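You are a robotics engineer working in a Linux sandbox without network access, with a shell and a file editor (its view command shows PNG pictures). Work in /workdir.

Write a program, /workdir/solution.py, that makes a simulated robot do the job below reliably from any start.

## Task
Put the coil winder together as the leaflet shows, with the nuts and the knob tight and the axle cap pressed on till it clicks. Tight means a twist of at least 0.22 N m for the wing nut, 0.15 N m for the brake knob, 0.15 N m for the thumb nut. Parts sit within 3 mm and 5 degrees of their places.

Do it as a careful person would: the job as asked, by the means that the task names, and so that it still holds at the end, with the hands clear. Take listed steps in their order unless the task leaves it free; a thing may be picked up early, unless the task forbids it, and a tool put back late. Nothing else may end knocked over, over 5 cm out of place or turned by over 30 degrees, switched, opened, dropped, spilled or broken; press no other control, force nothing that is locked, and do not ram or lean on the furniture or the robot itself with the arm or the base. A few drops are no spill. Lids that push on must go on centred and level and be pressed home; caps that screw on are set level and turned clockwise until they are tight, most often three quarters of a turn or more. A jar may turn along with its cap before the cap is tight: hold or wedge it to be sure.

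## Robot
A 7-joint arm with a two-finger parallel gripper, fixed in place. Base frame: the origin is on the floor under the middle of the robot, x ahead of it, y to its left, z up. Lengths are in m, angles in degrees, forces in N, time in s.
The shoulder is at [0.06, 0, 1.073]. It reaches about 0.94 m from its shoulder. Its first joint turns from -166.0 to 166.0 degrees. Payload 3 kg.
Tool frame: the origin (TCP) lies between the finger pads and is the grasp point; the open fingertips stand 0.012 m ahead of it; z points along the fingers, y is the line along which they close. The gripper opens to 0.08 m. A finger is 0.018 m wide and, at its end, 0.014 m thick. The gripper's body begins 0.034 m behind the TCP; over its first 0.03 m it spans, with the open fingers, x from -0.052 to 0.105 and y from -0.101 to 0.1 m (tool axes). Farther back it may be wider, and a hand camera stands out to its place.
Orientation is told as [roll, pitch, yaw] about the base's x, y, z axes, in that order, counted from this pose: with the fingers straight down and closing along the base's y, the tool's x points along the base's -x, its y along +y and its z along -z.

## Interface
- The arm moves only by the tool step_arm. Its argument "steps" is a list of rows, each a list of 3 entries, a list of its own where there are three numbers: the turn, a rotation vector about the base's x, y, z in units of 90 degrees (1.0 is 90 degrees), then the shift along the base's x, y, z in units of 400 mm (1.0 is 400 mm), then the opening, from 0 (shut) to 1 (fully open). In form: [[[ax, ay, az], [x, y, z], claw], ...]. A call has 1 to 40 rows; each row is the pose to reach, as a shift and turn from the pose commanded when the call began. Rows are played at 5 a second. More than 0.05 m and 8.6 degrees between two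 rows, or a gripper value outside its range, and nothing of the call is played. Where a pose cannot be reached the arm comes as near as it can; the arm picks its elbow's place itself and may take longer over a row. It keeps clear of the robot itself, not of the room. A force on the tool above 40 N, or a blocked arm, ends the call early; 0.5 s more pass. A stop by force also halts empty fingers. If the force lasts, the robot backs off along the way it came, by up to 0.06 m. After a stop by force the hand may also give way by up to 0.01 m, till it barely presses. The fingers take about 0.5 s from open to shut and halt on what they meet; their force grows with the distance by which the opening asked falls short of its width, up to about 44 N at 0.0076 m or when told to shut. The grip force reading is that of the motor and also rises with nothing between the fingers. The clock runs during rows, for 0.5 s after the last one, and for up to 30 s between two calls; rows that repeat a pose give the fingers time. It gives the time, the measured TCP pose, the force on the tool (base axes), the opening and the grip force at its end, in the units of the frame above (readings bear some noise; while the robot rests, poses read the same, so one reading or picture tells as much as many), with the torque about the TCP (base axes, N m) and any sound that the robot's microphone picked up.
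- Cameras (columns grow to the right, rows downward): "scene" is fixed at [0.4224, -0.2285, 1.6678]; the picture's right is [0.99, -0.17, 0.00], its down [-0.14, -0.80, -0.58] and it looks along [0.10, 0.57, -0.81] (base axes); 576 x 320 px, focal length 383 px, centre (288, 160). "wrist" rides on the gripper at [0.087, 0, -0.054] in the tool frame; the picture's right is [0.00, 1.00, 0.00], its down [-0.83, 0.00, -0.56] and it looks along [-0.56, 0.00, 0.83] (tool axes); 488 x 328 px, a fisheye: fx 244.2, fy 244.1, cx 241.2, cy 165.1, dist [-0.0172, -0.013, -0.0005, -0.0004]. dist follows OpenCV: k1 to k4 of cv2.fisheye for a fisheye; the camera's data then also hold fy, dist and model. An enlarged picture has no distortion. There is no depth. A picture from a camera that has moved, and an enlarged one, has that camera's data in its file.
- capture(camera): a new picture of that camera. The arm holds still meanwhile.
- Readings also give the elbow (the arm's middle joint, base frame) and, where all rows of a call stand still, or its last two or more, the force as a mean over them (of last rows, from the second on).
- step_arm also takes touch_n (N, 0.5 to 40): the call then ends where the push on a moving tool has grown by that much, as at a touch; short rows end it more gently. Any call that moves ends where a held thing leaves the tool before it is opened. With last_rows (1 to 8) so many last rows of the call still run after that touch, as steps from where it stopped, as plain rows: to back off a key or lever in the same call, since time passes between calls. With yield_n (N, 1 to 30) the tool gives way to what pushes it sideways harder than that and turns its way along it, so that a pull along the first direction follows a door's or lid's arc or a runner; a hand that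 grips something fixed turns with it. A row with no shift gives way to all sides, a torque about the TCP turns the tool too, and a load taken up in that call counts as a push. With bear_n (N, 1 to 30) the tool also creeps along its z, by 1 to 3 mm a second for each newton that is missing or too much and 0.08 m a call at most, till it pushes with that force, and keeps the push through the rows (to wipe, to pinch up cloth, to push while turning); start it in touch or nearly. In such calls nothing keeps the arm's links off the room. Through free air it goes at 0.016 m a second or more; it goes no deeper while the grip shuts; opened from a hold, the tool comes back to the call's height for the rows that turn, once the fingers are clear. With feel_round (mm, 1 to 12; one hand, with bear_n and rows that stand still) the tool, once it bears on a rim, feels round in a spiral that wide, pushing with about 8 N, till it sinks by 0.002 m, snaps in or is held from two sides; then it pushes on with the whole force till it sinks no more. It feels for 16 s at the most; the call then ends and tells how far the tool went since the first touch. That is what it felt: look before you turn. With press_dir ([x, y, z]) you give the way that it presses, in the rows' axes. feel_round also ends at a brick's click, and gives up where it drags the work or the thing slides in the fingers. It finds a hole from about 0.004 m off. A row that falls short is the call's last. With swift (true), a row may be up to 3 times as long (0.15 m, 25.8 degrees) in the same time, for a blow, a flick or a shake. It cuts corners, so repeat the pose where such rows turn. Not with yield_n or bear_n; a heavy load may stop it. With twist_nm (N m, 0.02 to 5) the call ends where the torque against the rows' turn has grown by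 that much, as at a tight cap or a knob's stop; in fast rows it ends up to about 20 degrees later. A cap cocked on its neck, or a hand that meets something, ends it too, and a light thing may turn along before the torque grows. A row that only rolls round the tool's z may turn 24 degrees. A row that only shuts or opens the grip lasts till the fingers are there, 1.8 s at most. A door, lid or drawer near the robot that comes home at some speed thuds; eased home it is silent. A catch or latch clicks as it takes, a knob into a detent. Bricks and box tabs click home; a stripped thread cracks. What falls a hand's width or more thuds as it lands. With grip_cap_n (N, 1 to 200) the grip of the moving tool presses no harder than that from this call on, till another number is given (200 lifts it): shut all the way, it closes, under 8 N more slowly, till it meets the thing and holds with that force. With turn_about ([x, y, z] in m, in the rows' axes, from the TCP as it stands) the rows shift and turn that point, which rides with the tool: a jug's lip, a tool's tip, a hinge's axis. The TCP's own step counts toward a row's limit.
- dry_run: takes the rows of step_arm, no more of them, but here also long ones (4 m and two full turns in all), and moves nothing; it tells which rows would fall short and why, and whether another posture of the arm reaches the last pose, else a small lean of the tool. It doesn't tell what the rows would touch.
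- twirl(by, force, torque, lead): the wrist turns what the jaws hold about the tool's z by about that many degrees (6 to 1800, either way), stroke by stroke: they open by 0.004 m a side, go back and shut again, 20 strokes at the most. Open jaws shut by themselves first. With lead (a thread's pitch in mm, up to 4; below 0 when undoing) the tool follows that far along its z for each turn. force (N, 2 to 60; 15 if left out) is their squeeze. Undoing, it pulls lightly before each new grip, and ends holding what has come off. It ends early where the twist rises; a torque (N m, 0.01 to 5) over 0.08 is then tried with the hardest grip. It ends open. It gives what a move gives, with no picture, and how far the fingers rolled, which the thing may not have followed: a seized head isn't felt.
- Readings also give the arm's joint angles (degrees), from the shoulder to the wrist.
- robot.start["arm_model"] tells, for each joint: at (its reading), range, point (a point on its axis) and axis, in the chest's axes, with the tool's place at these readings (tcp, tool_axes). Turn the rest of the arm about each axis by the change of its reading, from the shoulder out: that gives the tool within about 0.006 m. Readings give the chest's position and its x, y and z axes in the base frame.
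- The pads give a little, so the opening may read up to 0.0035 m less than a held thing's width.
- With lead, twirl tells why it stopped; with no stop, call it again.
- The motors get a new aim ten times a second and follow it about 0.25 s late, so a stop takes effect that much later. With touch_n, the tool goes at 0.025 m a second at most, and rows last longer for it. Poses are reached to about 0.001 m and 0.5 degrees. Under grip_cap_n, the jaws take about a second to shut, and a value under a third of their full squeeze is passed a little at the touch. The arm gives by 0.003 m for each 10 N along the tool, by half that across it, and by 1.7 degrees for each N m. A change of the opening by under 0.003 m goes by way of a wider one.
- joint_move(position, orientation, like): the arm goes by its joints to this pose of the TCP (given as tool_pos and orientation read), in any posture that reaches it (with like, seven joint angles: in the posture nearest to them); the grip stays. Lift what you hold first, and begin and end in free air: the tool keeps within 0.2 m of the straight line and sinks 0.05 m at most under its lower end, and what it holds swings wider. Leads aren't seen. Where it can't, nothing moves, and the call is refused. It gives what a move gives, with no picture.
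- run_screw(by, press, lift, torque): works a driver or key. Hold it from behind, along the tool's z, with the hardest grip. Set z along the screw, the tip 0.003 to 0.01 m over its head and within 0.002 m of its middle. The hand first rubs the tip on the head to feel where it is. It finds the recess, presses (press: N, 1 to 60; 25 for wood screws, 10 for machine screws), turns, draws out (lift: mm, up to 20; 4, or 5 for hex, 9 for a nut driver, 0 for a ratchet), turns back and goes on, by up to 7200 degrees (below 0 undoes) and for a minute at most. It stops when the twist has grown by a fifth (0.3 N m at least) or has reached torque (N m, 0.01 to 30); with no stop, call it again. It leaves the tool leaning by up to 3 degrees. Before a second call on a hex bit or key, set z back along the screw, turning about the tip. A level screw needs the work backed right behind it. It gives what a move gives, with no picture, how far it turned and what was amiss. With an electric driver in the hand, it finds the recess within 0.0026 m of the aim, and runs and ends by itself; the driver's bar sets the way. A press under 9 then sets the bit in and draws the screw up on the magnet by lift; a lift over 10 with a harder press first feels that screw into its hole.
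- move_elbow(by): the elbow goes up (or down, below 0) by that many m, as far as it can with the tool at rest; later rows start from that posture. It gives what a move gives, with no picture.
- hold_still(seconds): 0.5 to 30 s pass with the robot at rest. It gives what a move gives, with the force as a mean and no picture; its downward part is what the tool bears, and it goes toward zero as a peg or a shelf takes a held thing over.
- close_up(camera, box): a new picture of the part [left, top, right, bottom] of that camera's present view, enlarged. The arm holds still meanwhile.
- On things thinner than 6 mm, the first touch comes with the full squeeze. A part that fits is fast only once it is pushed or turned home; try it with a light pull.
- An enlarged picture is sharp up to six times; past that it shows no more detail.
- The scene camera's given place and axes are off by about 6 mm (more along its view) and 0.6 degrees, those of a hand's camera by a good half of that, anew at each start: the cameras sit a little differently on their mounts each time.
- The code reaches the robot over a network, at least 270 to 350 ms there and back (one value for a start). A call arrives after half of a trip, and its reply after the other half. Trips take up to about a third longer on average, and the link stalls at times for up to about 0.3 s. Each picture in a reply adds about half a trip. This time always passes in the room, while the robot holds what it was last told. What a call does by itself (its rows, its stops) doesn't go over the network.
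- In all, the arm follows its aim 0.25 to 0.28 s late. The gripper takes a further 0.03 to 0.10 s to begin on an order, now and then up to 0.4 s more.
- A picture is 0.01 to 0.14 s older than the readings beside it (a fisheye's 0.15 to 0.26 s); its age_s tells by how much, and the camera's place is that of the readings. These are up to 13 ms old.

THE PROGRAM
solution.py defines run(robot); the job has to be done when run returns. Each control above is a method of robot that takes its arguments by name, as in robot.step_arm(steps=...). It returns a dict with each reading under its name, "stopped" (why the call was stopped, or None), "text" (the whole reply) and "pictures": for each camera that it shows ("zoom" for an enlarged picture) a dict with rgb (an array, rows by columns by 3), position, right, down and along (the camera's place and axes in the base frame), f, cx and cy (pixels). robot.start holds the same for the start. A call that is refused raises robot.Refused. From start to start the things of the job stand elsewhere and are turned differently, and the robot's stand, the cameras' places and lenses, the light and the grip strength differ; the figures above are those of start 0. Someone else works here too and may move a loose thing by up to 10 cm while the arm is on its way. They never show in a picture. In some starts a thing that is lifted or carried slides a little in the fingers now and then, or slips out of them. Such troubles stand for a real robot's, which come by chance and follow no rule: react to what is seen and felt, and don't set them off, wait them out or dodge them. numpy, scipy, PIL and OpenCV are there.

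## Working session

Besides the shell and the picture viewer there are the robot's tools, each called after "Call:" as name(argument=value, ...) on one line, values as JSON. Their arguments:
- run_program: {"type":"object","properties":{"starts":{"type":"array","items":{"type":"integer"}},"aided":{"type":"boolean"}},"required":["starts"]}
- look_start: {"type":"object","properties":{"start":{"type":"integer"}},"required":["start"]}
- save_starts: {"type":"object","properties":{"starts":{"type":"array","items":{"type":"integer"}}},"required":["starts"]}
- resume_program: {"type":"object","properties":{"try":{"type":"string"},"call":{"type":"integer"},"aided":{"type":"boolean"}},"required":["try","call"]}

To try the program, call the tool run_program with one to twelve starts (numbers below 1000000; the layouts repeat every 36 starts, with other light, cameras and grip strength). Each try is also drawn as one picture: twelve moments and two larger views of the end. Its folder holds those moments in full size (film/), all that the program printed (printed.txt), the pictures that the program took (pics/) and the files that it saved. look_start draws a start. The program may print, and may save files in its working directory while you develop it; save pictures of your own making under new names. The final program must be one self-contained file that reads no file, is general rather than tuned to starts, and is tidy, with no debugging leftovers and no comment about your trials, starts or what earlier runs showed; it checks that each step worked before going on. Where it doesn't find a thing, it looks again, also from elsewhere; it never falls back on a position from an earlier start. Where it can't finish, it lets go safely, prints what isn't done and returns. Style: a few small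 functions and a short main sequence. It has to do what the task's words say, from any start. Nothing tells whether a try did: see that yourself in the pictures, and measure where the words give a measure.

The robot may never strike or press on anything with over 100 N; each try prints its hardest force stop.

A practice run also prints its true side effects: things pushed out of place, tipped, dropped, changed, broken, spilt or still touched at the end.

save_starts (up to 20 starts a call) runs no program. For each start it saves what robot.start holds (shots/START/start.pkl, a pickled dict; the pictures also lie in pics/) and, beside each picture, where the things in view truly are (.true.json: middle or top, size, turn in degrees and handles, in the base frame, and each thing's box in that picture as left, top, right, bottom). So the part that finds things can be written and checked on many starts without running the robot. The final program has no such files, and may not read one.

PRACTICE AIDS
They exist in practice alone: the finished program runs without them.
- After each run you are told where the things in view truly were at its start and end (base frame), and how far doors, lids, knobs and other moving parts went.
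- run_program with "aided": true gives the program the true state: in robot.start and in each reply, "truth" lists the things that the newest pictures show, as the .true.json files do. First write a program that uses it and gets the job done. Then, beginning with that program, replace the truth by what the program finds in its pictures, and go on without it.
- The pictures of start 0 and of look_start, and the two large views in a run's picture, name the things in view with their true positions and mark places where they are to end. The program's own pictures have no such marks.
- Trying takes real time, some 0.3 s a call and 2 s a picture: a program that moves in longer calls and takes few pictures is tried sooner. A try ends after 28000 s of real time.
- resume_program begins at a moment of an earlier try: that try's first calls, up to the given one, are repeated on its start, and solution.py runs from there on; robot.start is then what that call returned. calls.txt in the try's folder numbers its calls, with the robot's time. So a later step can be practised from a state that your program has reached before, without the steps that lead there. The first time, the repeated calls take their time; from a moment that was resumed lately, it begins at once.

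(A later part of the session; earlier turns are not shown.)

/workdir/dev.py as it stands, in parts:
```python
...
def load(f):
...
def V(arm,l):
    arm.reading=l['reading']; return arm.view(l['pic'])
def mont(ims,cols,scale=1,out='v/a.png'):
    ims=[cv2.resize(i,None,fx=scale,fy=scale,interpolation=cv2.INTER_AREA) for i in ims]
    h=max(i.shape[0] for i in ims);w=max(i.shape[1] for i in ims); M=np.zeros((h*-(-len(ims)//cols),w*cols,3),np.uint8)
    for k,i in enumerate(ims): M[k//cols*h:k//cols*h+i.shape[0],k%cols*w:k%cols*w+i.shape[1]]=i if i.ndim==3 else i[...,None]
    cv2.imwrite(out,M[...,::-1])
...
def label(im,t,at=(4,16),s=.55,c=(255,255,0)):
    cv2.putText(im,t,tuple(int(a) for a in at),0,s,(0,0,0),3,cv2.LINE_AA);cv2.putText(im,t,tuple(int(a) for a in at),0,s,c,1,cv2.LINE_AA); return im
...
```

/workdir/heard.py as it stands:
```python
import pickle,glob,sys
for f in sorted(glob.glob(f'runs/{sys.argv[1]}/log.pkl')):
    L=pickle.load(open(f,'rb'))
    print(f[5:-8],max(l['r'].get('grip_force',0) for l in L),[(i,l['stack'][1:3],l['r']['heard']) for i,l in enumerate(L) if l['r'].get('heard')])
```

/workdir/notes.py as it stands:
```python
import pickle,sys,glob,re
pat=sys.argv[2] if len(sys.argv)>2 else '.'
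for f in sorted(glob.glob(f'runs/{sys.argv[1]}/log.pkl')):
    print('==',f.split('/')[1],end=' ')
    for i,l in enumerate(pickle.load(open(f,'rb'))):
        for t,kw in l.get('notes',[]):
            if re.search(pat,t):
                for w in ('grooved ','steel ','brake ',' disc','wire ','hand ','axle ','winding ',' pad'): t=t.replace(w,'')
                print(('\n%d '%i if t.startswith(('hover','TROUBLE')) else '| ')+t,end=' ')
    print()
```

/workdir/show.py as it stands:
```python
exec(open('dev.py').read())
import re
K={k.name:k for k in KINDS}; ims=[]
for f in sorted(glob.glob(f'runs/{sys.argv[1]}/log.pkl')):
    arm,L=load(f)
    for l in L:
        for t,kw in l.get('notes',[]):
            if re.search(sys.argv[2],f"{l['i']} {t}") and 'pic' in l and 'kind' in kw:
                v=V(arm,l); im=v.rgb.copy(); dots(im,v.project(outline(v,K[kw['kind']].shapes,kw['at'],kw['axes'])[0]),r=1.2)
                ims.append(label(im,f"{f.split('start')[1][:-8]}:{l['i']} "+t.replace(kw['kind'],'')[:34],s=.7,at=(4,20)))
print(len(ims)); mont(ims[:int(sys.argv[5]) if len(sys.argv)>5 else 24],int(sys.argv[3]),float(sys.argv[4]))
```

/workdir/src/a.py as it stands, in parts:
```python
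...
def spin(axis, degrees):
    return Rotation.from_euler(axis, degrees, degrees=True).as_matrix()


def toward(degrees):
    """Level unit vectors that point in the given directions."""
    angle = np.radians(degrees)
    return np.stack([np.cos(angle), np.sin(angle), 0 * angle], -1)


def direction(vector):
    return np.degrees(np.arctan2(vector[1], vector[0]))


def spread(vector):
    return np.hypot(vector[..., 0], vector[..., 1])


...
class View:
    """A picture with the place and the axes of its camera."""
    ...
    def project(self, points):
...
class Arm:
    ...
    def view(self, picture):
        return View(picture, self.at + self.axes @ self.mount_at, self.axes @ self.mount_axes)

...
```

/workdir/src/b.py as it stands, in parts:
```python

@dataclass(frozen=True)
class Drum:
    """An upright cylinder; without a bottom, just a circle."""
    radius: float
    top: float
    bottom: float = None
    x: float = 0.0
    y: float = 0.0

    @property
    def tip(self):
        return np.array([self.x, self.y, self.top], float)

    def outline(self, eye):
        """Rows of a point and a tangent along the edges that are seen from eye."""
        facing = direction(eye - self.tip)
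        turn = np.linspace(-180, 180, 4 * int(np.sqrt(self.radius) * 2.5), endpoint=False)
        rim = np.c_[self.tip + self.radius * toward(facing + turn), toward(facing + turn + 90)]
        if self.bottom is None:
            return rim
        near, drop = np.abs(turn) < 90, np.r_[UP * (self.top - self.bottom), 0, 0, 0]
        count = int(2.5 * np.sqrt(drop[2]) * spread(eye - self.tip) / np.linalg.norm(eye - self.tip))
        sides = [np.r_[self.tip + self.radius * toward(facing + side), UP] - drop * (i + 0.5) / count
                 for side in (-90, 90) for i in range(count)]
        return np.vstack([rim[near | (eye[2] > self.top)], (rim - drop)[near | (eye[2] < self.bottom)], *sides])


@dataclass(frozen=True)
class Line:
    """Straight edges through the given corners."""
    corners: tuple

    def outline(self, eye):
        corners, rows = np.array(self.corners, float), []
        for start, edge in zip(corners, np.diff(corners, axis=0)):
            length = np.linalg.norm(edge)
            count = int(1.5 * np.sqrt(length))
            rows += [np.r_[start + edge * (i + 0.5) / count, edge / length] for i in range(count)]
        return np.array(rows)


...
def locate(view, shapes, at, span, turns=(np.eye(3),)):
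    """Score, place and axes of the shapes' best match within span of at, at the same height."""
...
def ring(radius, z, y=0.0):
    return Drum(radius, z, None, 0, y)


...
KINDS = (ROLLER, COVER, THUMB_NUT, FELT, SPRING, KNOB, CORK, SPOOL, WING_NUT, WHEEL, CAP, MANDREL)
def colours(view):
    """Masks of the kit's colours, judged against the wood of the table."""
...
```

```bash
cd /workdir; python3 - <<'E'
import pickle
L=pickle.load(open('runs/017_start3/log.pkl','rb'))
print(L[0]['r']['truth'][:2])
E
cat > solution.py <<'E'
import numpy as np
def run(robot):
    def rows(deg,per,claw,dz=0):
        n=max(1,int(round(abs(deg)/per))); return [[[0,0,-deg*(i+1)/n/90],[0,0,dz*(i+1)/n/400],claw] for i in range(n)]
    still=lambda claw,n=2:[[[0,0,0],[0,0,0],claw]]*n
    def yaw():
        r=robot.capture(camera='wrist'); return [[v for k,v in t.items() if 'turn' in k or 'yaw' in k] for t in r['truth'] if 'thumb' in str(t)]
    def stroke(deg,per,th,cap=200):
        robot.step_arm(steps=still(0.35))
        r0=robot.step_arm(steps=still(0,4),grip_cap_n=cap)
        r=robot.step_arm(steps=rows(deg,per,0),**({'twist_nm':th} if th else {}))
        d=(r0['orientation'][2]-r['orientation'][2]+180)%360-180
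        robot.step_arm(steps=still(0.35)); y=yaw()
        print(deg,per,th,'base',r0['ft_torque'][2],'turned',round(d,1),(r['stopped'] or '')[:17],r['ft_torque'][2],y)
        robot.step_arm(steps=rows(-d,20,0.35))
    print(yaw())
    stroke(-25,5,0)
    for th in (0.04,0.06,0.08,0.1,0.12,0.14,0.16,0.18,0.2,0.22,0.24): stroke(35,1,th)
    stroke(70,2,0); stroke(90,5,0); stroke(90,5,0); stroke(90,10,0); stroke(90,22,0); stroke(90,22,0)
    for th in (0.18,0.2,0.22,0.24,0.26,0.28,0.3): stroke(90,8,th)
    for tq in (0.15,0.2,0.3):
        r=robot.twirl(by=90,torque=tq,lead=1); print(tq,r['ft_torque'],r['text'].split('1.0]]')[1],yaw())
E
```

```text
[{'name': 'cork disc', 'centre': [0.693, 0.148, 0.744], 'size': [0.048, 0.048, 0.008], 'yaw': -87.0, 'tilt': 0, 'foot_top_z': [0.74, 0.748]}, {'name': 'wire spool', 'centre': [0.247, 0.521, 0.765], 'size': [0.058, 0.058, 0.05], 'yaw': 8.0, 'tilt': 0, 'foot_top_z': [0.74, 0.79]}]
```

Call:
resume_program(try="017_start3", call=274, aided=true)

```text
start 3: the program crashed; ended at 495 s after 7 calls; force stops 0; side effects: none; picture: runs/019_start3/film.png
truly, at the start (base frame, m): cork disc middle [0.693, 0.148, 0.744], turned -87.0 degrees; wire spool middle [0.247, 0.521, 0.765], turned 8.0 degrees; felt pad middle [0.314, 0.362, 0.744], turned 71.0 degrees; felt pad middle [0.383, 0.236, 0.744], turned -101.0 degrees; steel spring middle [0.052, 0.67, 0.75], turned 179.0 degrees; grooved roller middle [0.376, 0.309, 0.746], turned -82.0 degrees; grooved roller middle [0.486, 0.028, 0.746], turned -22.0 degrees; grooved roller middle [0.47, 0.094, 0.746], turned -22.0 degrees; grooved roller middle [0.44, 0.155, 0.746], turned -41.0 degrees; grooved roller middle [0.247, 0.366, 0.746], turned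 133.0 degrees; roller cover middle [0.607, 0.037, 0.744], turned 35.0 degrees; hand wheel middle [0.623, 0.23, 0.762], turned -163.0 degrees; winding mandrel middle [0.395, 0.644, 0.81], turned -12.0 degrees; wing nut middle [0.087, 0.496, 0.75], turned 176.0 degrees; brake knob middle [0.329, 0.696, 0.746], turned -179.0 degrees; thumb nut middle [0.414, 0.279, 0.744], turned 54.0 degrees
truly, at the end (base frame, m): wire spool middle [0.247, 0.521, 0.765], turned 8.0 degrees; felt pad middle [0.314, 0.362, 0.744], turned 71.0 degrees; felt pad middle [0.383, 0.236, 0.744], turned -101.0 degrees; steel spring middle [0.052, 0.67, 0.75], turned 179.0 degrees; grooved roller middle [0.46, 0.343, 0.762], turned -175.0 degrees; grooved roller middle [0.463, 0.369, 0.762], turned -75.0 degrees; roller cover middle [0.445, 0.372, 0.773], turned 135.0 degrees; winding mandrel middle [0.395, 0.644, 0.81], turned -12.0 degrees; wing nut middle [0.087, 0.496, 0.75], turned 176.0 degrees; brake knob middle [0.329, 0.696, 0.746], turned -179.0 degrees; thumb nut middle [0.421, 0.348, 0.782], turned -168.0 degrees; thumb nut middle [0.367, 0.171, 0.744], turned -32.0 degrees; axle cap middle [0.216, 0.327, 0.747], turned -97.0 degrees; coil winder leaflet middle [0.713, 0.446, 0.873], turned -54.0 degrees; wooden block middle [0.395, 0.644, 0.753], turned -12.0 degrees
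[[167.0], [-32.0]]
-25 5 0 base 0.0 turned -25.2  0.01 [[-168.0], [-32.0]]
Traceback (most recent call last):
  File "solution.py", line 17, in run
    stroke(-25,5,0)
    ~~~~~~^^^^^^^^^
  File "solution.py", line 15, in stroke
    robot.step_arm(steps=rows(-d,20,0.35))
    ~~~~~~~~~~~~~~^^^^^^^^^^^^^^^^^^^^^^^^
Refused: row 1 steps farther than a row can; nothing moved
```

```bash
cd /workdir; sed -i 's/int(round(abs(deg)\/per))/int(np.ceil(abs(deg)\/per))/' solution.py
```

```text
(no output)
```

Call:
resume_program(try="017_start3", call=274, aided=true)

```text
start 3: the program ran to its end; ended at 769 s after 157 calls; force stops 0; side effects: none; picture: runs/020_start3/film.png
truly, at the start (base frame, m): cork disc middle [0.693, 0.148, 0.744], turned -87.0 degrees; wire spool middle [0.247, 0.521, 0.765], turned 8.0 degrees; felt pad middle [0.314, 0.362, 0.744], turned 71.0 degrees; felt pad middle [0.383, 0.236, 0.744], turned -101.0 degrees; steel spring middle [0.052, 0.67, 0.75], turned 179.0 degrees; grooved roller middle [0.376, 0.309, 0.746], turned -82.0 degrees; grooved roller middle [0.486, 0.028, 0.746], turned -22.0 degrees; grooved roller middle [0.47, 0.094, 0.746], turned -22.0 degrees; grooved roller middle [0.44, 0.155, 0.746], turned -41.0 degrees; grooved roller middle [0.247, 0.366, 0.746], turned 133.0 degrees; roller cover middle [0.607, 0.037, 0.744], turned 35.0 degrees; hand wheel middle [0.623, 0.23, 0.762], turned -163.0 degrees; winding mandrel middle [0.395, 0.644, 0.81], turned -12.0 degrees; wing nut middle [0.087, 0.496, 0.75], turned 176.0 degrees; brake knob middle [0.329, 0.696, 0.746], turned -179.0 degrees; thumb nut middle [0.414, 0.279, 0.744], turned 54.0 degrees
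truly, at the end (base frame, m): cork disc middle [0.693, 0.148, 0.744], turned -87.0 degrees; wire spool middle [0.247, 0.521, 0.765], turned 8.0 degrees; felt pad middle [0.314, 0.362, 0.744], turned 71.0 degrees; felt pad middle [0.383, 0.236, 0.744], turned -101.0 degrees; steel spring middle [0.052, 0.67, 0.75], turned 179.0 degrees; grooved roller middle [0.442, 0.39, 0.762], turned -21.0 degrees; grooved roller middle [0.417, 0.386, 0.762], turned -147.0 degrees; roller cover middle [0.445, 0.372, 0.773], turned 135.0 degrees; hand wheel middle [0.623, 0.23, 0.762], turned -163.0 degrees; winding mandrel middle [0.395, 0.644, 0.81], turned -12.0 degrees; wing nut middle [0.087, 0.496, 0.75], turned 176.0 degrees; brake knob middle [0.329, 0.696, 0.746], turned -179.0 degrees; thumb nut middle [0.421, 0.348, 0.782], turned 155.0 degrees; thumb nut middle [0.367, 0.171, 0.744], turned -32.0 degrees; axle cap middle [0.216, 0.327, 0.747], turned -97.0 degrees; coil winder leaflet middle [0.713, 0.446, 0.873], turned -54.0 degrees
[[167.0], [-32.0]]
-25 5 0 base 0.0 turned -25.2  0.01 [[-168.0], [-32.0]]
35 1 0.04 base 0.0 turned 8.7 stopped in row 11 -0.01 [[-176.0], [-32.0]]
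35 1 0.06 base 0.0 turned 8.8 stopped in row 10 -0.05 [[175.0], [-32.0]]
35 1 0.08 base -0.01 turned 0.7 stopped in row 3: -0.04 [[173.0], [-32.0]]
35 1 0.1 base 0.06 turned 5.8 stopped in row 8: 0.03 [[167.0], [-32.0]]
35 1 0.12 base -0.03 turned 1.5 stopped in row 3: -0.08 [[167.0], [-32.0]]
35 1 0.14 base 0.01 turned 3.1 stopped in row 4: 0.08 [[166.0], [-32.0]]
35 1 0.16 base -0.06 turned 5.5 stopped in row 6: 0.0 [[165.0], [-32.0]]
35 1 0.18 base -0.04 turned 8.5 stopped in row 10 0.0 [[163.0], [-32.0]]
35 1 0.2 base -0.01 turned 10.9 stopped in row 13 -0.05 [[161.0], [-32.0]]
35 1 0.22 base -0.06 turned 13.0 stopped in row 14 0.02 [[160.0], [-32.0]]
35 1 0.24 base 0.01 turned 14.5 stopped in row 16 0.01 [[159.0], [-32.0]]
70 2 0 base 0.0 turned 70.0  0.04 [[158.0], [-32.0]]
90 5 0 base -0.1 turned 89.9  0.1 [[158.0], [-32.0]]
90 5 0 base 0.01 turned 89.6  0.14 [[157.0], [-32.0]]
90 10 0 base -0.02 turned 89.8  0.05 [[157.0], [-32.0]]
90 22 0 base -0.08 turned 90.2  -0.01 [[157.0], [-32.0]]
90 22 0 base -0.01 turned 90.3  0.11 [[157.0], [-32.0]]
90 8 0.18 base -0.01 turned 14.1 stopped in row 3: 0.02 [[157.0], [-32.0]]
90 8 0.2 base 0.04 turned 14.9 stopped in row 3: -0.01 [[157.0], [-32.0]]
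90 8 0.22 base -0.06 turned 16.1 stopped in row 4: 0.06 [[156.0], [-32.0]]
90 8 0.24 base -0.03 turned 17.4 stopped in row 4: 0.02 [[156.0], [-32.0]]
90 8 0.26 base -0.04 turned 90.1  0.08 [[156.0], [-32.0]]
90 8 0.28 base 0.07 turned 89.9  0.07 [[156.0], [-32.0]]
90 8 0.3 base 0.08 turned 89.8  0.1 [[155.0], [-32.0]]
0.15 [0.0, 0.01, 0.05] 
fingers rolled: 90.0
strokes: 3 [[155.0], [-32.0]]
0.2 [0.01, -0.01, -0.03] 
fingers rolled: 90.0
strokes: 2 [[155.0], [-32.0]]
0.3 [-0.03, 0.01, 0.04] 
fingers rolled: 90.0
strokes: 2 [[155.0], [-32.0]]
```

```bash
cd /workdir; python3 notes.py '017_start13' | tail -22 | cut -c1-330; python3 heard.py '017*' | cut -c1-200
```

```text
476 hover knob 0.4 [ 0.1 -0.4 0. ] 260.0 0 | held knob 0.45 [-0.1 -0.2 -0. ] 26.3 | held knob 0.36 [ 0. -0.1 -0. ] 26.3 | aim [ 0.3 -0.2 3.9] 101.15 | depth 1.0 | pull 5.4 | stop 2073.16 | tight 0.12 0.11 0.18 0.21 0.16 0.13 0.22 0.32 0.39 2.8 | check knob 0.33 [0. 0.1 0. ] 0.0 
538 hover cork 0.66 [ 0.1 -0. 0. ] 290.0 0 | held cork 0.51 [ 0.1 -0.1 0. ] 46.1 | held cork 0.44 [-0.1 -0. -0. ] 46.1 | aim [0.7 0.1 3.3] 340 | depth 4.5 | left 0.1 | check cork 0.58 [0.1 0. 0. ] 0.0 
560 hover spool 0.62 [ 0.1 -0.3 0. ] 330.0 0 | held spool 0.55 [-0.2 -0.2 -0. ] 57.8 | held spool 0.5 [1. 0. 0.] 57.1 | aim [-0.1 -0.5 3.7] 320 | depth 4.8 | left -0.2 | check spool 0.52 [ 0.1 -0.3 0. ] 0.0 
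582 hover wing nut 0.52 [-0.2 -0.3 0. ] 298.0 0 
585 TROUBLE wing nut the fingers did not get hold of it [-192.1 -107.6 18.7] 
595 hover wing nut 0.6 [-0. -0.1 0. ] 2.5 0 | held wing nut 0.53 [-0.3 -0.1 -0. ] 17.4 | held wing nut 0.43 [0. 0. 0.] 17.4 | aim [ 0.8 -0.2 2.8] 106.22 | depth 0.3 | pull 6.4 | stop 1956.54 | tight 0.12 0.14 0.22 0.16 0.16 0.21 0.15 0.14 0.3 0.29 0.31 0.37 0.35 3.8 | check wing nut 0.35 [0.2 0.2 0. ] 169.0 
673 hover wheel 0.48 [-0.1 -0.3 0. ] 291.0 0 | held wheel 0.34 [-0.7 -0.2 0. ] 57.9 | held wheel 0.31 [-0.1 0.2 0. ] 57.9 | aim [0.1 0.5 3. ] 359.98 | depth 4.9 | left 0.3 | check wheel 0.46 [0.5 0.2 0. ] 0.0 
696 hover cap 0.59 [-0.7 0. 0. ] 110.0 8 | down cap [-280. 10. 0.] 7.9 [0.2 0.4 1.1] 
714 hover cap 0.6 [0.7 1.4 0. ] 60.03 0 | held cap 0.31 [ 0.4 -0.2 0. ] 17.3 | held cap 0.3 [-0.5 -0.3 -0. ] 17.3 | aim [-0.5 0. 2.8] 30 | depth 5.7 | press 12 52.2 snap | pull -0.5 | press 18 52.2 snap | pull -0.4 | press 26 52.2 None | pull -4.5 
741 TROUBLE cap it does not click on [134.2 24.7 67.7] | down cap [250. -60. 0.] 0.2 [-0.1 1.5 -0.4] 
754 hover cap 0.63 [0.3 1. 0. ] 20.14 0 | held cap 0.34 [ 0.5 -0.4 0. ] 17.1 | held cap 0.29 [-1.1 0.3 -0. ] 17.1 
766 TROUBLE cap it has slid in the fingers [134.1 24.4 91.2] | down cap [250. -60. 0.] 0.5 [-0.3 1.8 0. ] 
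778 hover cap 0.62 [0.4 2.1 0. ] 19.96 0 | held cap 0.37 [ 0.1 -0.4 0. ] 17.0 | held cap 0.28 [-0.1 -0. -0. ] 17.0 | aim [0.5 0.8 2.6] 30 | depth 1.8 | press 12 53.4 None | pull 0.3 | press 18 52.2 snap | pull -0.9 | press 26 52.1 None | pull -3.6 
805 TROUBLE cap it does not click on [133.3 24.3 68. ] | down cap [250. -60. 0.] 0.5 [ 0.5 1.9 -0.3] 
818 hover cap 0.62 [0.6 1.3 0. ] 19.88 0 | held cap 0.36 [ 0.6 -0.3 0. ] 17.2 | held cap 0.27 [-0.5 -0.2 -0. ] 17.2 | aim [0.7 3.1 2.2] 30 | depth 1.4 | press 12 53.6 None | pull 0.7 | press 18 52.4 snap | pull -2.5 | press 26 52.4 None | pull -2.3 
845 TROUBLE cap it does not click on [133.7 24.4 68.1] | down cap [250. -60. 0.] 0.2 [0.3 1.5 2.2] 
858 hover cap 0.62 [0.3 1.2 0. ] 19.89 0 | held cap 0.37 [ 0.7 -0.3 0. ] 16.9 | held cap 0.28 [-0. 0.6 -0. ] 16.9 | aim [-0.6 2.1 2.5] 30 | depth -0.2 | press 12 60.2 None | pull 0.6 | press 18 52.5 snap | pull 0.4 | press 26 52.4 None | pull -0.8 
885 TROUBLE cap it does not click on [134.1 24.5 68.8] | down cap [250. -60. 0.] 0.4 [0. 2.3 0.2] 
898 hover cap 0.63 [-0.5 2.2 0. ] 20.01 0 | held cap 0.37 [ 0.3 -0.3 -0. ] 17.4 | held cap 0.29 [-0.2 -0.1 -0. ] 17.4 | aim [0.3 1.7 3.7] 30 | depth 1.5 | press 12 53.5 None | pull -0.0 | press 18 52.3 snap | pull -1.0 | press 26 52.2 None | pull -3.4 
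925 TROUBLE cap it does not click on [134. 24.8 69.3] | down cap [250. -60. 0.] 0.1 [-0.1 2.2 -0.2] 
938 hover cap 0.63 [-0.2 2. 0. ] 20.22 0 | held cap 0.36 [ 0.6 -0.3 0. ] 17.2 | held cap 0.31 [-0.1 -0.1 -0. ] 17.2 | aim [0.2 1.8 2.6] 30 | depth 1.29 | press 12 53.61 None | pull 0.4 | press 18 52.61 snap | pull -1.4 | press 26 52.51 None | pull -3.6 
965 TROUBLE cap it does not click on [134.2 24.6 69.5] | down cap [250. -60. 0.] 0.3 [1. 2.2 0. ] 
017_start0 44.7 [(708, ['set_on', 'travel'], 'thud'), (871, ['press_home', 'feel'], 'snap')]
017_start1 32.2 []
017_start10 26.3 []
017_start13 45.2 [(730, ['press_home', 'feel'], 'snap'), (732, ['press_home', 'holds_fast'], 'pop'), (734, ['press_home', 'feel'], 'snap'), (742, ['free_hand', 'put_down'], 'pop'), (798, ['press_home'
017_start15 27.9 [(878, ['set_on', 'travel'], 'thud'), (1031, ['press_home', 'feel'], 'snap'), (1033, ['press_home', 'holds_fast'], 'pop'), (1035, ['press_home', 'feel'], 'snap')]
017_start2 25.4 []
017_start3 24.7 []
017_start4 37.5 [(674, ['press_home', 'feel'], 'snap'), (676, ['press_home', 'holds_fast'], 'pop'), (678, ['press_home', 'feel'], 'snap')]
017_start5 30.4 []
017_start7 33.9 []
```

```bash
cd /workdir; cat > t9.py <<'E'
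exec(open('dev.py').read())
ims=[]
for run,p,first in (('017_start1',(315,-198,11),101),('017_start2',(120,-130,11),119)):
    arm,L=load(f'runs/{run}/log.pkl'); n=0
    for l in L[first:]:
        if 'pic' in l and 'scan' in l['stack']:
            v=V(arm,l); u=v.project(np.array(p,float)).astype(int)
            if u.min()>45 and u.max()<len(v.rgb)-45 and n<6:
                n+=1; ims.append(label(cv2.resize(v.rgb[u[1]-40:u[1]+40,u[0]-40:u[0]+40],None,fx=3,fy=3,interpolation=cv2.INTER_CUBIC),f"{l['i']} {v.rgb.shape[0]}"))
mont(ims,6)
E
python3 t9.py
```

```text
(no output)
```

View /workdir/v/a.png

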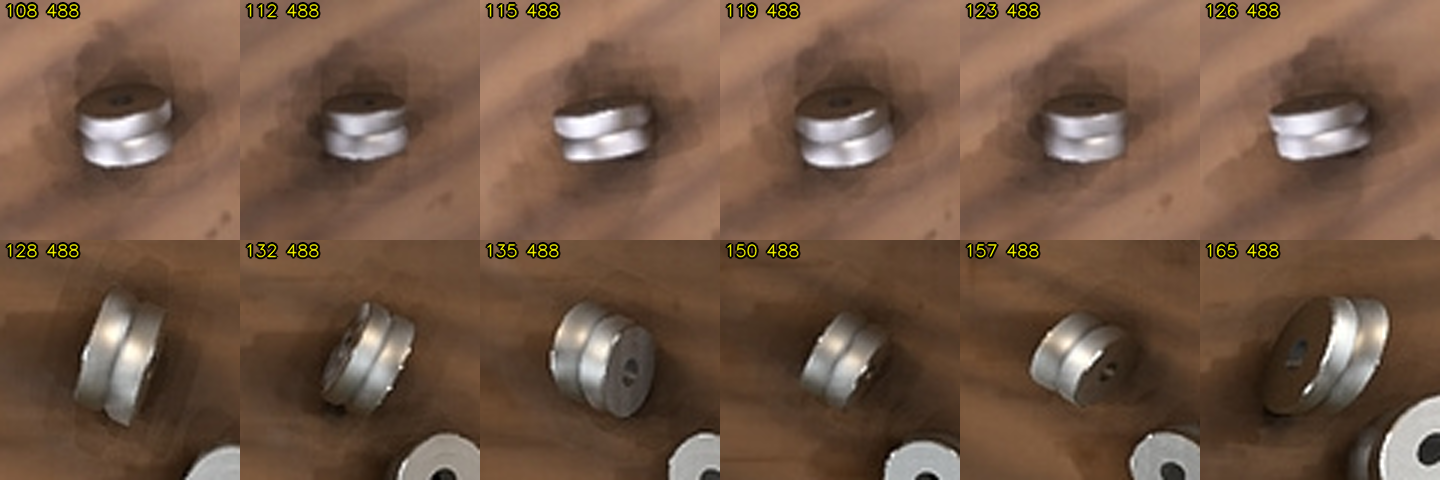

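```bash
cd /workdir; cat > t9.py <<'E'
exec(open('dev.py').read())
import collections
rows=[]
for f in sorted(glob.glob('runs/017*/log.pkl')):
    L=pickle.load(open(f,'rb'))
    for i,l in enumerate(L):
        r=l['r']
        if 'tool_pos' in r and r['joint angles'][3]<48:
            A=spin('xyz',r['orientation'])@FINGERS_DOWN; along=A[:,2]; w=1000*np.array(r['tool_pos'])-207*along-SHOULDER
            s=np.hypot(np.linalg.norm(w-along*(w@along))-88,w@along)
            rows.append((round(s),f[9:-8],i,l['stack'][-4:-1],np.round(r['joint angles']).astype(int).tolist(),'REACH' if 'out of reach' in r['text'] else ''))
seen=set()
for r in sorted(rows)[::-1]:
    if (r[0]//3,r[1],r[5]) not in seen: seen.add((r[0]//3,r[1],r[5])); print(*r)
E
python3 t9.py | head -20; python3 notes.py '017_start[57]' | grep -B3 -A3 TROUBLE | cut -c1-200 | head -30; cat t7.py
```

```text
719 start7 201 ['fetch', 'drag', 'feel'] [16, 84, 16, 27, -6, 64, -65] REACH
719 start5 556 [] [20, 67, 1, 26, 7, 82, -104] 
719 start5 555 ['free_hand', 'let_go', 'move'] [21, 68, 1, 29, 8, 79, -105] REACH
716 start7 199 ['drag', 'approach', 'move'] [13, 73, 20, 37, -9, 65, -63] 
712 start2 458 ['scan', 'travel', 'move'] [103, 49, 26, 43, -16, 103, 18] 
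712 start13 200 ['fetch', 'grip', 'fingers'] [-33, 77, 18, 43, -11, 62, -83] 
711 start0 370 ['fetch', 'sight_held', 'look'] [63, 80, 34, 42, -37, 65, -128] 
709 start13 201 ['carry_out', 'fetch', 'move'] [-33, 73, 18, 46, -11, 62, -83] 
707 start0 372 ['carry_out', 'fetch', 'move'] [62, 76, 34, 46, -36, 65, -127] 
== 017_start5 | cal 87 0.12 0.46 | survey 20 cap:0.31 cap:0.30 
92 hover roller 0.67 [-0.7 0.3 0. ] 280.0 0 
95 TROUBLE roller the fingers did not get hold of it [-125.8 -96.3 17.3] 
105 hover roller 0.68 [-0.6 0.1 0. ] 240.0 0 | held roller 0.43 [-0.1 0.1 0. ] 21.2 | held roller 0.44 [-0.1 -0. 0. ] 21.2 | aim [0.4 1.1 3.5] 10 | depth 5.0 | left -0.0 | check roller 0.51 [-0.2 0.4 
126 hover roller 0.58 [0.4 0. 0. ] 340.0 0 | held roller 0.5 [-0.3 0.1 0. ] 21.2 | held roller 0.41 [-0.1 -0.1 0. ] 21.2 | aim [-0.2 0.1 2.6] 0 | depth 4.7 | left 0.3 | check roller 0.57 [0.1 0.4 0. ]
149 hover roller 0.7 [0. 0.1 0. ] 270.0 0 | held roller 0.51 [-0.5 -0.1 -0. ] 20.9 | held roller 0.46 [-0.1 0. -0. ] 20.9 | aim [ 0.8 -0.1 3.4] 220 | depth 4.4 | left 0.6 | check roller 0.61 [-0.1 0.1
--
448 hover spring 0.48 [ 0.2 -0.5 0. ] 330.0 0 | held spring 0.34 [-0.2 0. -0. ] 11.4 | held spring 0.39 [0.1 0.1 0. ] 11.4 | aim [0.3 0.6 3.3] 200 | depth 4.5 | left 0.2 | check spring 0.43 [ 0.9 -0.1
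476 hover knob 0.34 [0. 0.2 0. ] 350.0 0 | held knob 0.4 [-0.1 -0. -0. ] 26.7 | held knob 0.38 [0. 0.1 0. ] 26.7 | aim [ 0.6 -0.5 2.7] 96.58 | depth 0.4 | pull 12.6 | stop 2060.84 | tight 0.1 0.14 0.1
544 hover cork 0.59 [-0.8 -0.3 0. ] 350 -7.0 
545 TROUBLE cork the arm did not get through: out of reach [252.4 224.9 103.1] 
547 TROUBLE cork there is no free way [250.8 224.7 128.7] 
549 TROUBLE cork there is no free way [252.5 223.7 154.2] 
551 TROUBLE cork there is no free way [250.2 223.6 179.4] 
553 TROUBLE cork there is no free way [250.9 222.6 204.8] 
== 017_start7 | cal 83 0.07 0.3 | survey 19 cap:0.25 
90 hover roller 0.66 [ 0.2 -0.2 0. ] 250.0 0 | held roller 0.46 [ 0.2 0. -0. ] 21.0 | held roller 0.43 [-0.1 -0. 0. ] 21.0 | aim [-0.6 0.4 2.5] 10 | depth 4.7 | left 0.3 | check roller 0.55 [ 0. -0.4 
111 hover roller 0.68 [-0. -0.1 0. ] 270.0 0 | held roller 0.52 [0. 0. 0.] 20.9 | held roller 0.45 [ 0. 0. -0.] 20.9 | aim [0.2 0.6 3.7] 220 | depth 5.0 | left -0.0 | check roller 0.58 [-0.2 0.3 0. ] 
--
154 hover roller 0.67 [ 0.2 -0.7 0. ] 270.0 0 | held roller 0.46 [ 0.1 0.1 -0. ] 21.1 | held roller 0.48 [0. 0. 0.] 21.1 | aim [0.1 0.2 3.3] 180 | depth 4.71 | left 0.29 | check roller 0.61 [-0.2 -0.3
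175 hover roller 0.64 [0.2 0.4 0. ] 200.0 0 | held roller 0.6 [-0.1 0.1 -0. ] 21.3 | held roller 0.45 [0. 0. 0.] 21.3 | aim [-0.4 0.5 3.6] 330 | depth 0.9 | felt 13.7 [ 0.4 -0.1 -13.7] it sank and bea
198 hover roller cover 0.75 [ 0. -0.3 0. ] 310 -12.12 | drag roller cover [355.1 174.6 0. ] [ 40. -69.3 0. ] 
208 TROUBLE roller cover there is no free way [364.8 45. 325.7] 
214 TROUBLE roller cover there is no free way [335. -10.6 325.8] 
220 TROUBLE roller cover there is no free way [306.8 -68. 325.9] | stray roller cover 0.37 [376.4 66.6 22.4] [0.2 0.8 0.5] 
237 hover roller cover 0.44 [4. 3.6 0. ] 230 0.0 | drag roller cover [380.4 70.2 22.4] [ -7.8 -29. 0. ] 
247 TROUBLE roller cover there is no free way [340.4 -24.1 325.1] 
253 TROUBLE roller cover there is no free way [309.9 -79.9 325.5] | stray roller cover 0.4 [373.1 63. 21.4] [0.1 0.8 0.6] 
270 hover roller cover 0.2 [-3.6 6.1 0. ] 230 0.0 
270 TROUBLE roller cover it is not where it was seen [374. 50. 136.8] 
exec(open('dev.py').read())
import json
K={k.name:k for k in KINDS}
class Done(Exception): pass
def note(*a,**k): raise Done(f'DRAG {a[1]} {a[2].round()} {a[3].round()} h{PO.heading} t{PO.tilt:.0f} b{PO.bank:.0f}',a[3])
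def approach(b,p,pose):
    global PO; PO=pose; return pose
for s in map(int,sys.argv[1:]):
    S=pickle.load(open(f'shots/{s}/start.pkl','rb')); r=Stub(); r.capture=lambda camera:S; r.hold_still=lambda seconds:S; arm=Arm(r)
    find_plate(arm,arm.scene()); lf=find_leaflet(arm.scene()); b=Bench(arm,lf); T={}
    for f in glob.glob(f'shots/{s}/pics/*.true.json'):
        j=json.load(open(f))
        for t in (j if isinstance(j,list) else j['things']): T[(t['name'],*t['centre'])]=t
    if os.path.exists(f'data/k{s}.pkl'):
        a2,L=load(f'data/k{s}.pkl'); arm.origin,arm.frame=a2.origin,a2.frame; b.leaflet=find_leaflet(V(a2,[l for l in L if l['name']=='capture'][0]))
    b.loose=[Part(K[t['name']],at_height(arm.to_work(1000*np.array(t['centre'])),K[t['name']].stands_at),spin('z',t['yaw']-direction(arm.frame[:,0]))) for t in T.values()]
    o=[];t0=time.time()
    for p in sorted(b.loose,key=lambda p:KINDS.index(p.kind)):
        for k in range(3):
            g=plan_grasp(b,p)
            if g:
                h,po,op=g
                if po.tilt or h is not HOLDS[p.kind][0]: o.append(f'{p.kind.name} r{spread(p.at-arm.shoulder):.0f} t{po.tilt} h{HOLDS[p.kind].index(h)}')
                break
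            try: drag(b,p)
            except Done as d: o.append(d.args[0]); p.at=p.at+.8*d.args[1]; b.loose.append(p)
            except Trouble: o.append(f'FAIL {p.kind.name} {p.at.round()} r{spread(p.at-arm.shoulder):.0f} {b.leaflet.at} {direction(b.leaflet.axes[:,0]):.0f} {arm.shoulder}'); break
        b.forget(p)
    print(s,o,round(time.time()-t0,1))
```

```bash
cd /workdir; cat > t9.py <<'E'
exec(open('dev.py').read())
import re
K={k.name:k for k in KINDS}; D={}
for f in sorted(glob.glob('runs/01[67]*/log.pkl')):
    arm,L=load(f)
    for l in L:
        if 'left the tool' in (l['r'].get('stopped') or ''): print('SLIP',f[5:-8],l['i'],l['stack'][1:-1],l['r'].get('heard'))
        for t,kw in l.get('notes',[]):
            if t.startswith(('held','hover','check')) and 'pic' in l:
                D.setdefault((kw['kind'],t.split()[0]+('2' if 'set_on' in l['stack'] else '')),[]).append((V(arm,l),kw['at'],kw['axes']))
                d=np.array(re.search(r'\[(.*?)\]',t)[1].split(),float)
                if 'set_on' in l['stack'] and np.linalg.norm(d)>.6: print(f[5:-8],l['i'],t)
pickle.dump({k:[(v.picture,v.at,v.axes,a,x) for v,a,x in d[:14]] for k,d in D.items()},open('data/fits.pkl','wb'))
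E
python3 t9.py; python3 show.py '017_start[04]' '(held|hover|check) axle cap' 6 0.5
```

```text
SLIP 016_start1 140 ['fetch', 'put_down', 'travel', 'move'] None
016_start1 450 held steel spring 0.43 [-2.5 -0.1 0. ] 12.0
SLIP 016_start1 698 [] None
SLIP 016_start2 119 ['set_on', 'travel', 'move'] None
SLIP 016_start2 139 ['set_on', 'travel', 'move'] None
016_start2 184 held grooved roller 0.34 [2. 0. 0.] 20.8
017_start0 124 held grooved roller 0.3 [ 3.1 0.1 -0. ] 20.8
SLIP 017_start0 666 ['fetch', 'move'] None
SLIP 017_start0 708 ['set_on', 'travel', 'move'] thud
017_start0 771 held axle cap 0.32 [-1.3 -0.2 0. ] 17.1
017_start0 795 held axle cap 0.33 [-1.2 -0.2 0. ] 17.3
017_start0 819 held axle cap 0.31 [-1.4 -0.3 0. ] 17.0
017_start0 843 held axle cap 0.33 [-1.2 -0.2 0. ] 17.0
SLIP 017_start1 101 ['set_on', 'travel', 'move'] None
SLIP 017_start10 228 ['set_on', 'travel', 'move'] None
017_start10 271 held roller cover 0.16 [0.1 1.1 0. ] 58.7
017_start13 338 held thumb nut 0.37 [ 1.7 -0. 0. ] 21.2
017_start13 464 held steel spring 0.37 [-1. 0.1 0. ] 11.7
017_start13 570 held wire spool 0.5 [1. 0. 0.] 57.1
017_start13 766 held axle cap 0.29 [-1.1 0.3 -0. ] 17.1
SLIP 017_start15 122 ['set_on', 'travel', 'move'] None
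017_start15 200 held grooved roller 0.19 [-0.6 -0.1 -0. ] 20.7
SLIP 017_start15 878 ['set_on', 'travel', 'move'] thud
017_start15 1002 held axle cap 0.27 [-1.4 -0.1 -0. ] 17.0
017_start15 1059 held winding mandrel 0.3 [-0.9 -0.1 0. ] 6.1
SLIP 017_start2 119 ['set_on', 'travel', 'move'] None
017_start4 644 held axle cap 0.29 [-1.3 0.2 0. ] 17.3
017_start4 670 held axle cap 0.25 [-0.6 0.3 -0. ] 17.2
017_start4 708 held winding mandrel 0.26 [-0.7 -0. 0. ] 6.0
28
```

View /workdir/v/a.png

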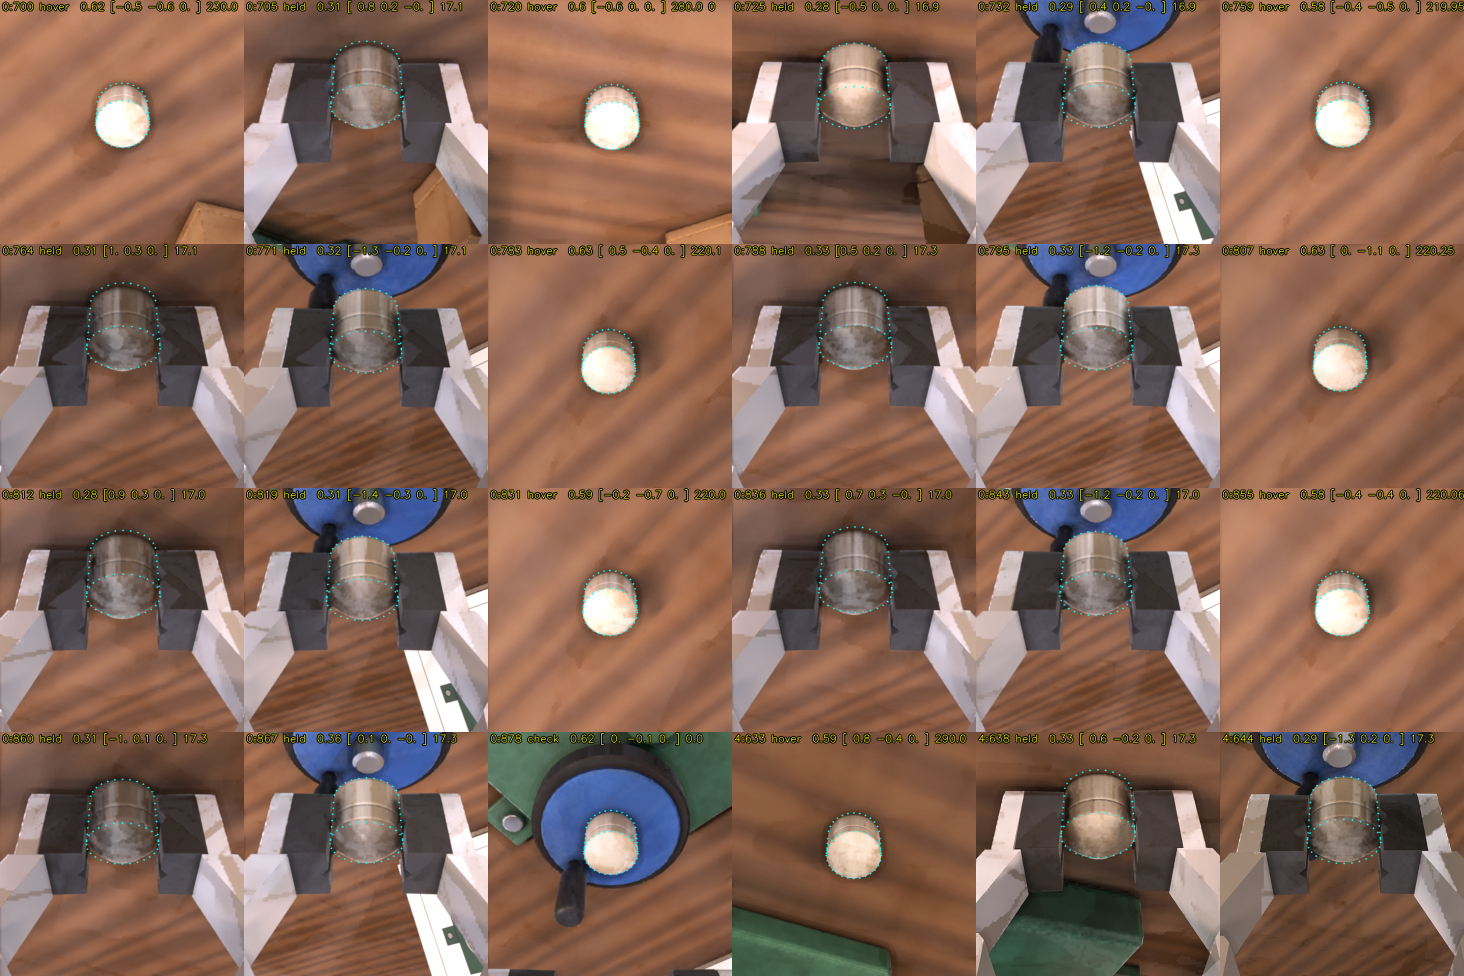

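```bash
cd /workdir; cp -r src old/src017; python3 - <<'E'
s=open('src/b.py').read()
old=s[s.index('@dataclass(frozen=True)\nclass Drum'):s.index('@dataclass(frozen=True)\nclass Line')]
new='''@dataclass(frozen=True)
class Drum:
    """An upright cylinder; without a bottom, just a circle on a part's top or underside."""
    radius: float
    top: float
    bottom: float = None
    x: float = 0.0
    y: float = 0.0

    @property
    def tip(self):
        return np.array([self.x, self.y, self.top], float)

    def slant(self, eye):
        return spread(eye - self.tip) / np.linalg.norm(eye - self.tip)

    def arc(self, eye, turns):
        turns = turns + direction(eye - self.tip)
        return np.c_[self.tip + self.radius * toward(turns), toward(turns + 90)]

    def outline(self, eye):
        """Rows of a point and a tangent along the edges that are seen from eye."""
        turns = np.linspace(-180, 180, 4 * int(np.sqrt(self.radius) * 2.5), endpoint=False)
        rim = self.arc(eye, turns)
        if self.bottom is None:
            return rim if (eye[2] > self.top) == (self.top > 0) else rim[:0]
        near, drop = np.abs(turns) < 90, np.r_[UP * (self.top - self.bottom), 0, 0, 0]
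        count = int(2.5 * np.sqrt(drop[2]) * self.slant(eye))
        sides = [np.r_[row[:3], UP] - drop * (i + 0.5) / count for row in self.arc(eye, np.array([-90, 90])) for i in range(count)]
        return np.vstack([rim[near | (eye[2] > self.top)], (rim - drop)[near | (eye[2] < self.bottom)], *sides])


class Groove(Drum):
    """A line around a drum's waist, which counts the more, the more it is seen from the side."""

    def outline(self, eye):
        return self.arc(eye, np.linspace(-65, 65, int(20 * self.slant(eye) ** 2)))


'''
open('src/b.py','w').write(s.replace(old,new))
E
cat > t9.py <<'E'
exec(open('dev.py').read())
D={k:[(View(p,a,x),at,ax) for p,a,x,at,ax in d] for k,d in pickle.load(open('data/fits.pkl','rb')).items()}
def ev(name,shapes,ws=('hover','held','held2')):
    R={w:[locate(v,shapes,at,2,[ax]) for v,at,ax in D[name,w][:10]] for w in ws}
    return [np.mean([r[0] for r in R[w]]) for w in ws],R
def tune(name,mk,p,step):
    best=sum(ev(name,mk(*p))[0])
    for it in range(3):
        for i in range(len(p)):
            for d in (-1,1,-2,2):
                q=list(p); q[i]=round(q[i]+d*step[i],2); s=sum(ev(name,mk(*q))[0])
                if s>best: best,p=s,q
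    s,R=ev(name,mk(*p)); print(name,p,np.round(s,2),np.round(ev(name,{k.name:k for k in KINDS}[name].shapes)[0],2))
    for w in R: print(w,np.array([((r[1]-d[1])@toward(direction(d[0].at-d[1]))) for r,d in zip(R[w],D[name,w])]))
tune('axle cap',lambda r,t,b,gr,gz:(Drum(r,t,b),Groove(gr,gz)),[8.9,12.4,0.3,8.8,6],[.15,.3,.2,.2,.3])
tune('grooved roller',lambda r,t,b,gr:(Drum(r,t,b),ring(3.25,12),Groove(gr,6)),[11,11.6,0,9.8],[.15,.2,.2,.3])
E
time python3 t9.py
```

```text
axle cap [9.05, 12.1, 0.1, 8.2, 7.5] [0.67 0.36 0.38] [0.6  0.32 0.31]
hover [-0.6  -0.66 -0.63 -0.59 -0.6  -0.63 -0.63 -0.5  -0.53 -0.56]
held [-1.44 -0.11 -1.45 -1.33 -1.51 -1.36 -0.03 -1.26 -1.04 -1.07]
held2 [ 0.01 -0.08 -0.03  0.03 -0.07  0.   -0.66  0.01 -0.9  -0.59]
grooved roller [11, 11.4, 0.6, 9.8] [0.64 0.53 0.48] [0.65 0.5  0.43]
hover [-0.07 -0.19 -0.12  0.   -0.14 -0.06 -0.09 -0.14 -0.06 -0.09]
held [-0.09 -0.19  0.38 -0.11 -0.15 -0.14 -0.07 -0.2  -0.09 -0.13]
held2 [-0.06 -0.14  0.2   0.24 -0.11 -0.05  0.   -0.07 -0.05 -0.07]
real	0m10.913s
user	0m10.486s
sys	0m0.501s
```

```bash
cd /workdir; cat > t9.py <<'E'
exec(open('dev.py').read())
def tones(view):
    red, green, blue = np.moveaxis(np.log(cv2.GaussianBlur(view.rgb.astype(np.float32), (0, 0), 0.8) + 10), 2, 0)
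    tones = np.array([red - green, blue - green, green])
    wood = (tones[0] > 0.17) & (tones[0] < 0.5) & (tones[1] > -0.5) & (tones[1] < -0.05)
    tones -= np.median(tones[:, wood], 1)[:, None, None]
    return tones
ims=[];ms=[]
for run,k in (('017_start1',7),('017_start2',6),('017_start10',8),('017_start5',12),('017_start13',2)):
    arm,L=load(f'runs/{run}/log.pkl'); v=V(arm,[l for l in L if 'pic' in l and 'scan' in l['stack']][k])
    w,c,li=tones(v); m=colours(v); g=(w<-.42)&(c<.45)
    if g.sum()>5000: print(np.percentile(w[g],[5,50,95]),np.percentile(c[g],[5,50,95]),np.percentile(li[g],[5,50,95]))
    odd=~g&((m['wood']==0)|(m['tan']>0))
    ims.append(v.rgb); ms.append(np.dstack([odd*255,g*120+odd*255,odd*255]).astype(np.uint8))
mont(ims+ms,5,.62)
E
python3 t9.py
```

```text
[-0.67 -0.61 -0.51] [-0.    0.03  0.07] [-0.16  0.25  0.37]
[-0.66 -0.62 -0.5 ] [-0.03  0.03  0.06] [-0.29  0.18  0.32]
[-0.68 -0.63 -0.54] [0.   0.02 0.05] [-0.11  0.18  0.26]
[-0.66 -0.59 -0.48] [0.01 0.04 0.08] [0.02 0.25 0.36]
[-0.66 -0.62 -0.53] [-0.06  0.01  0.05] [-0.41  0.08  0.21]
```

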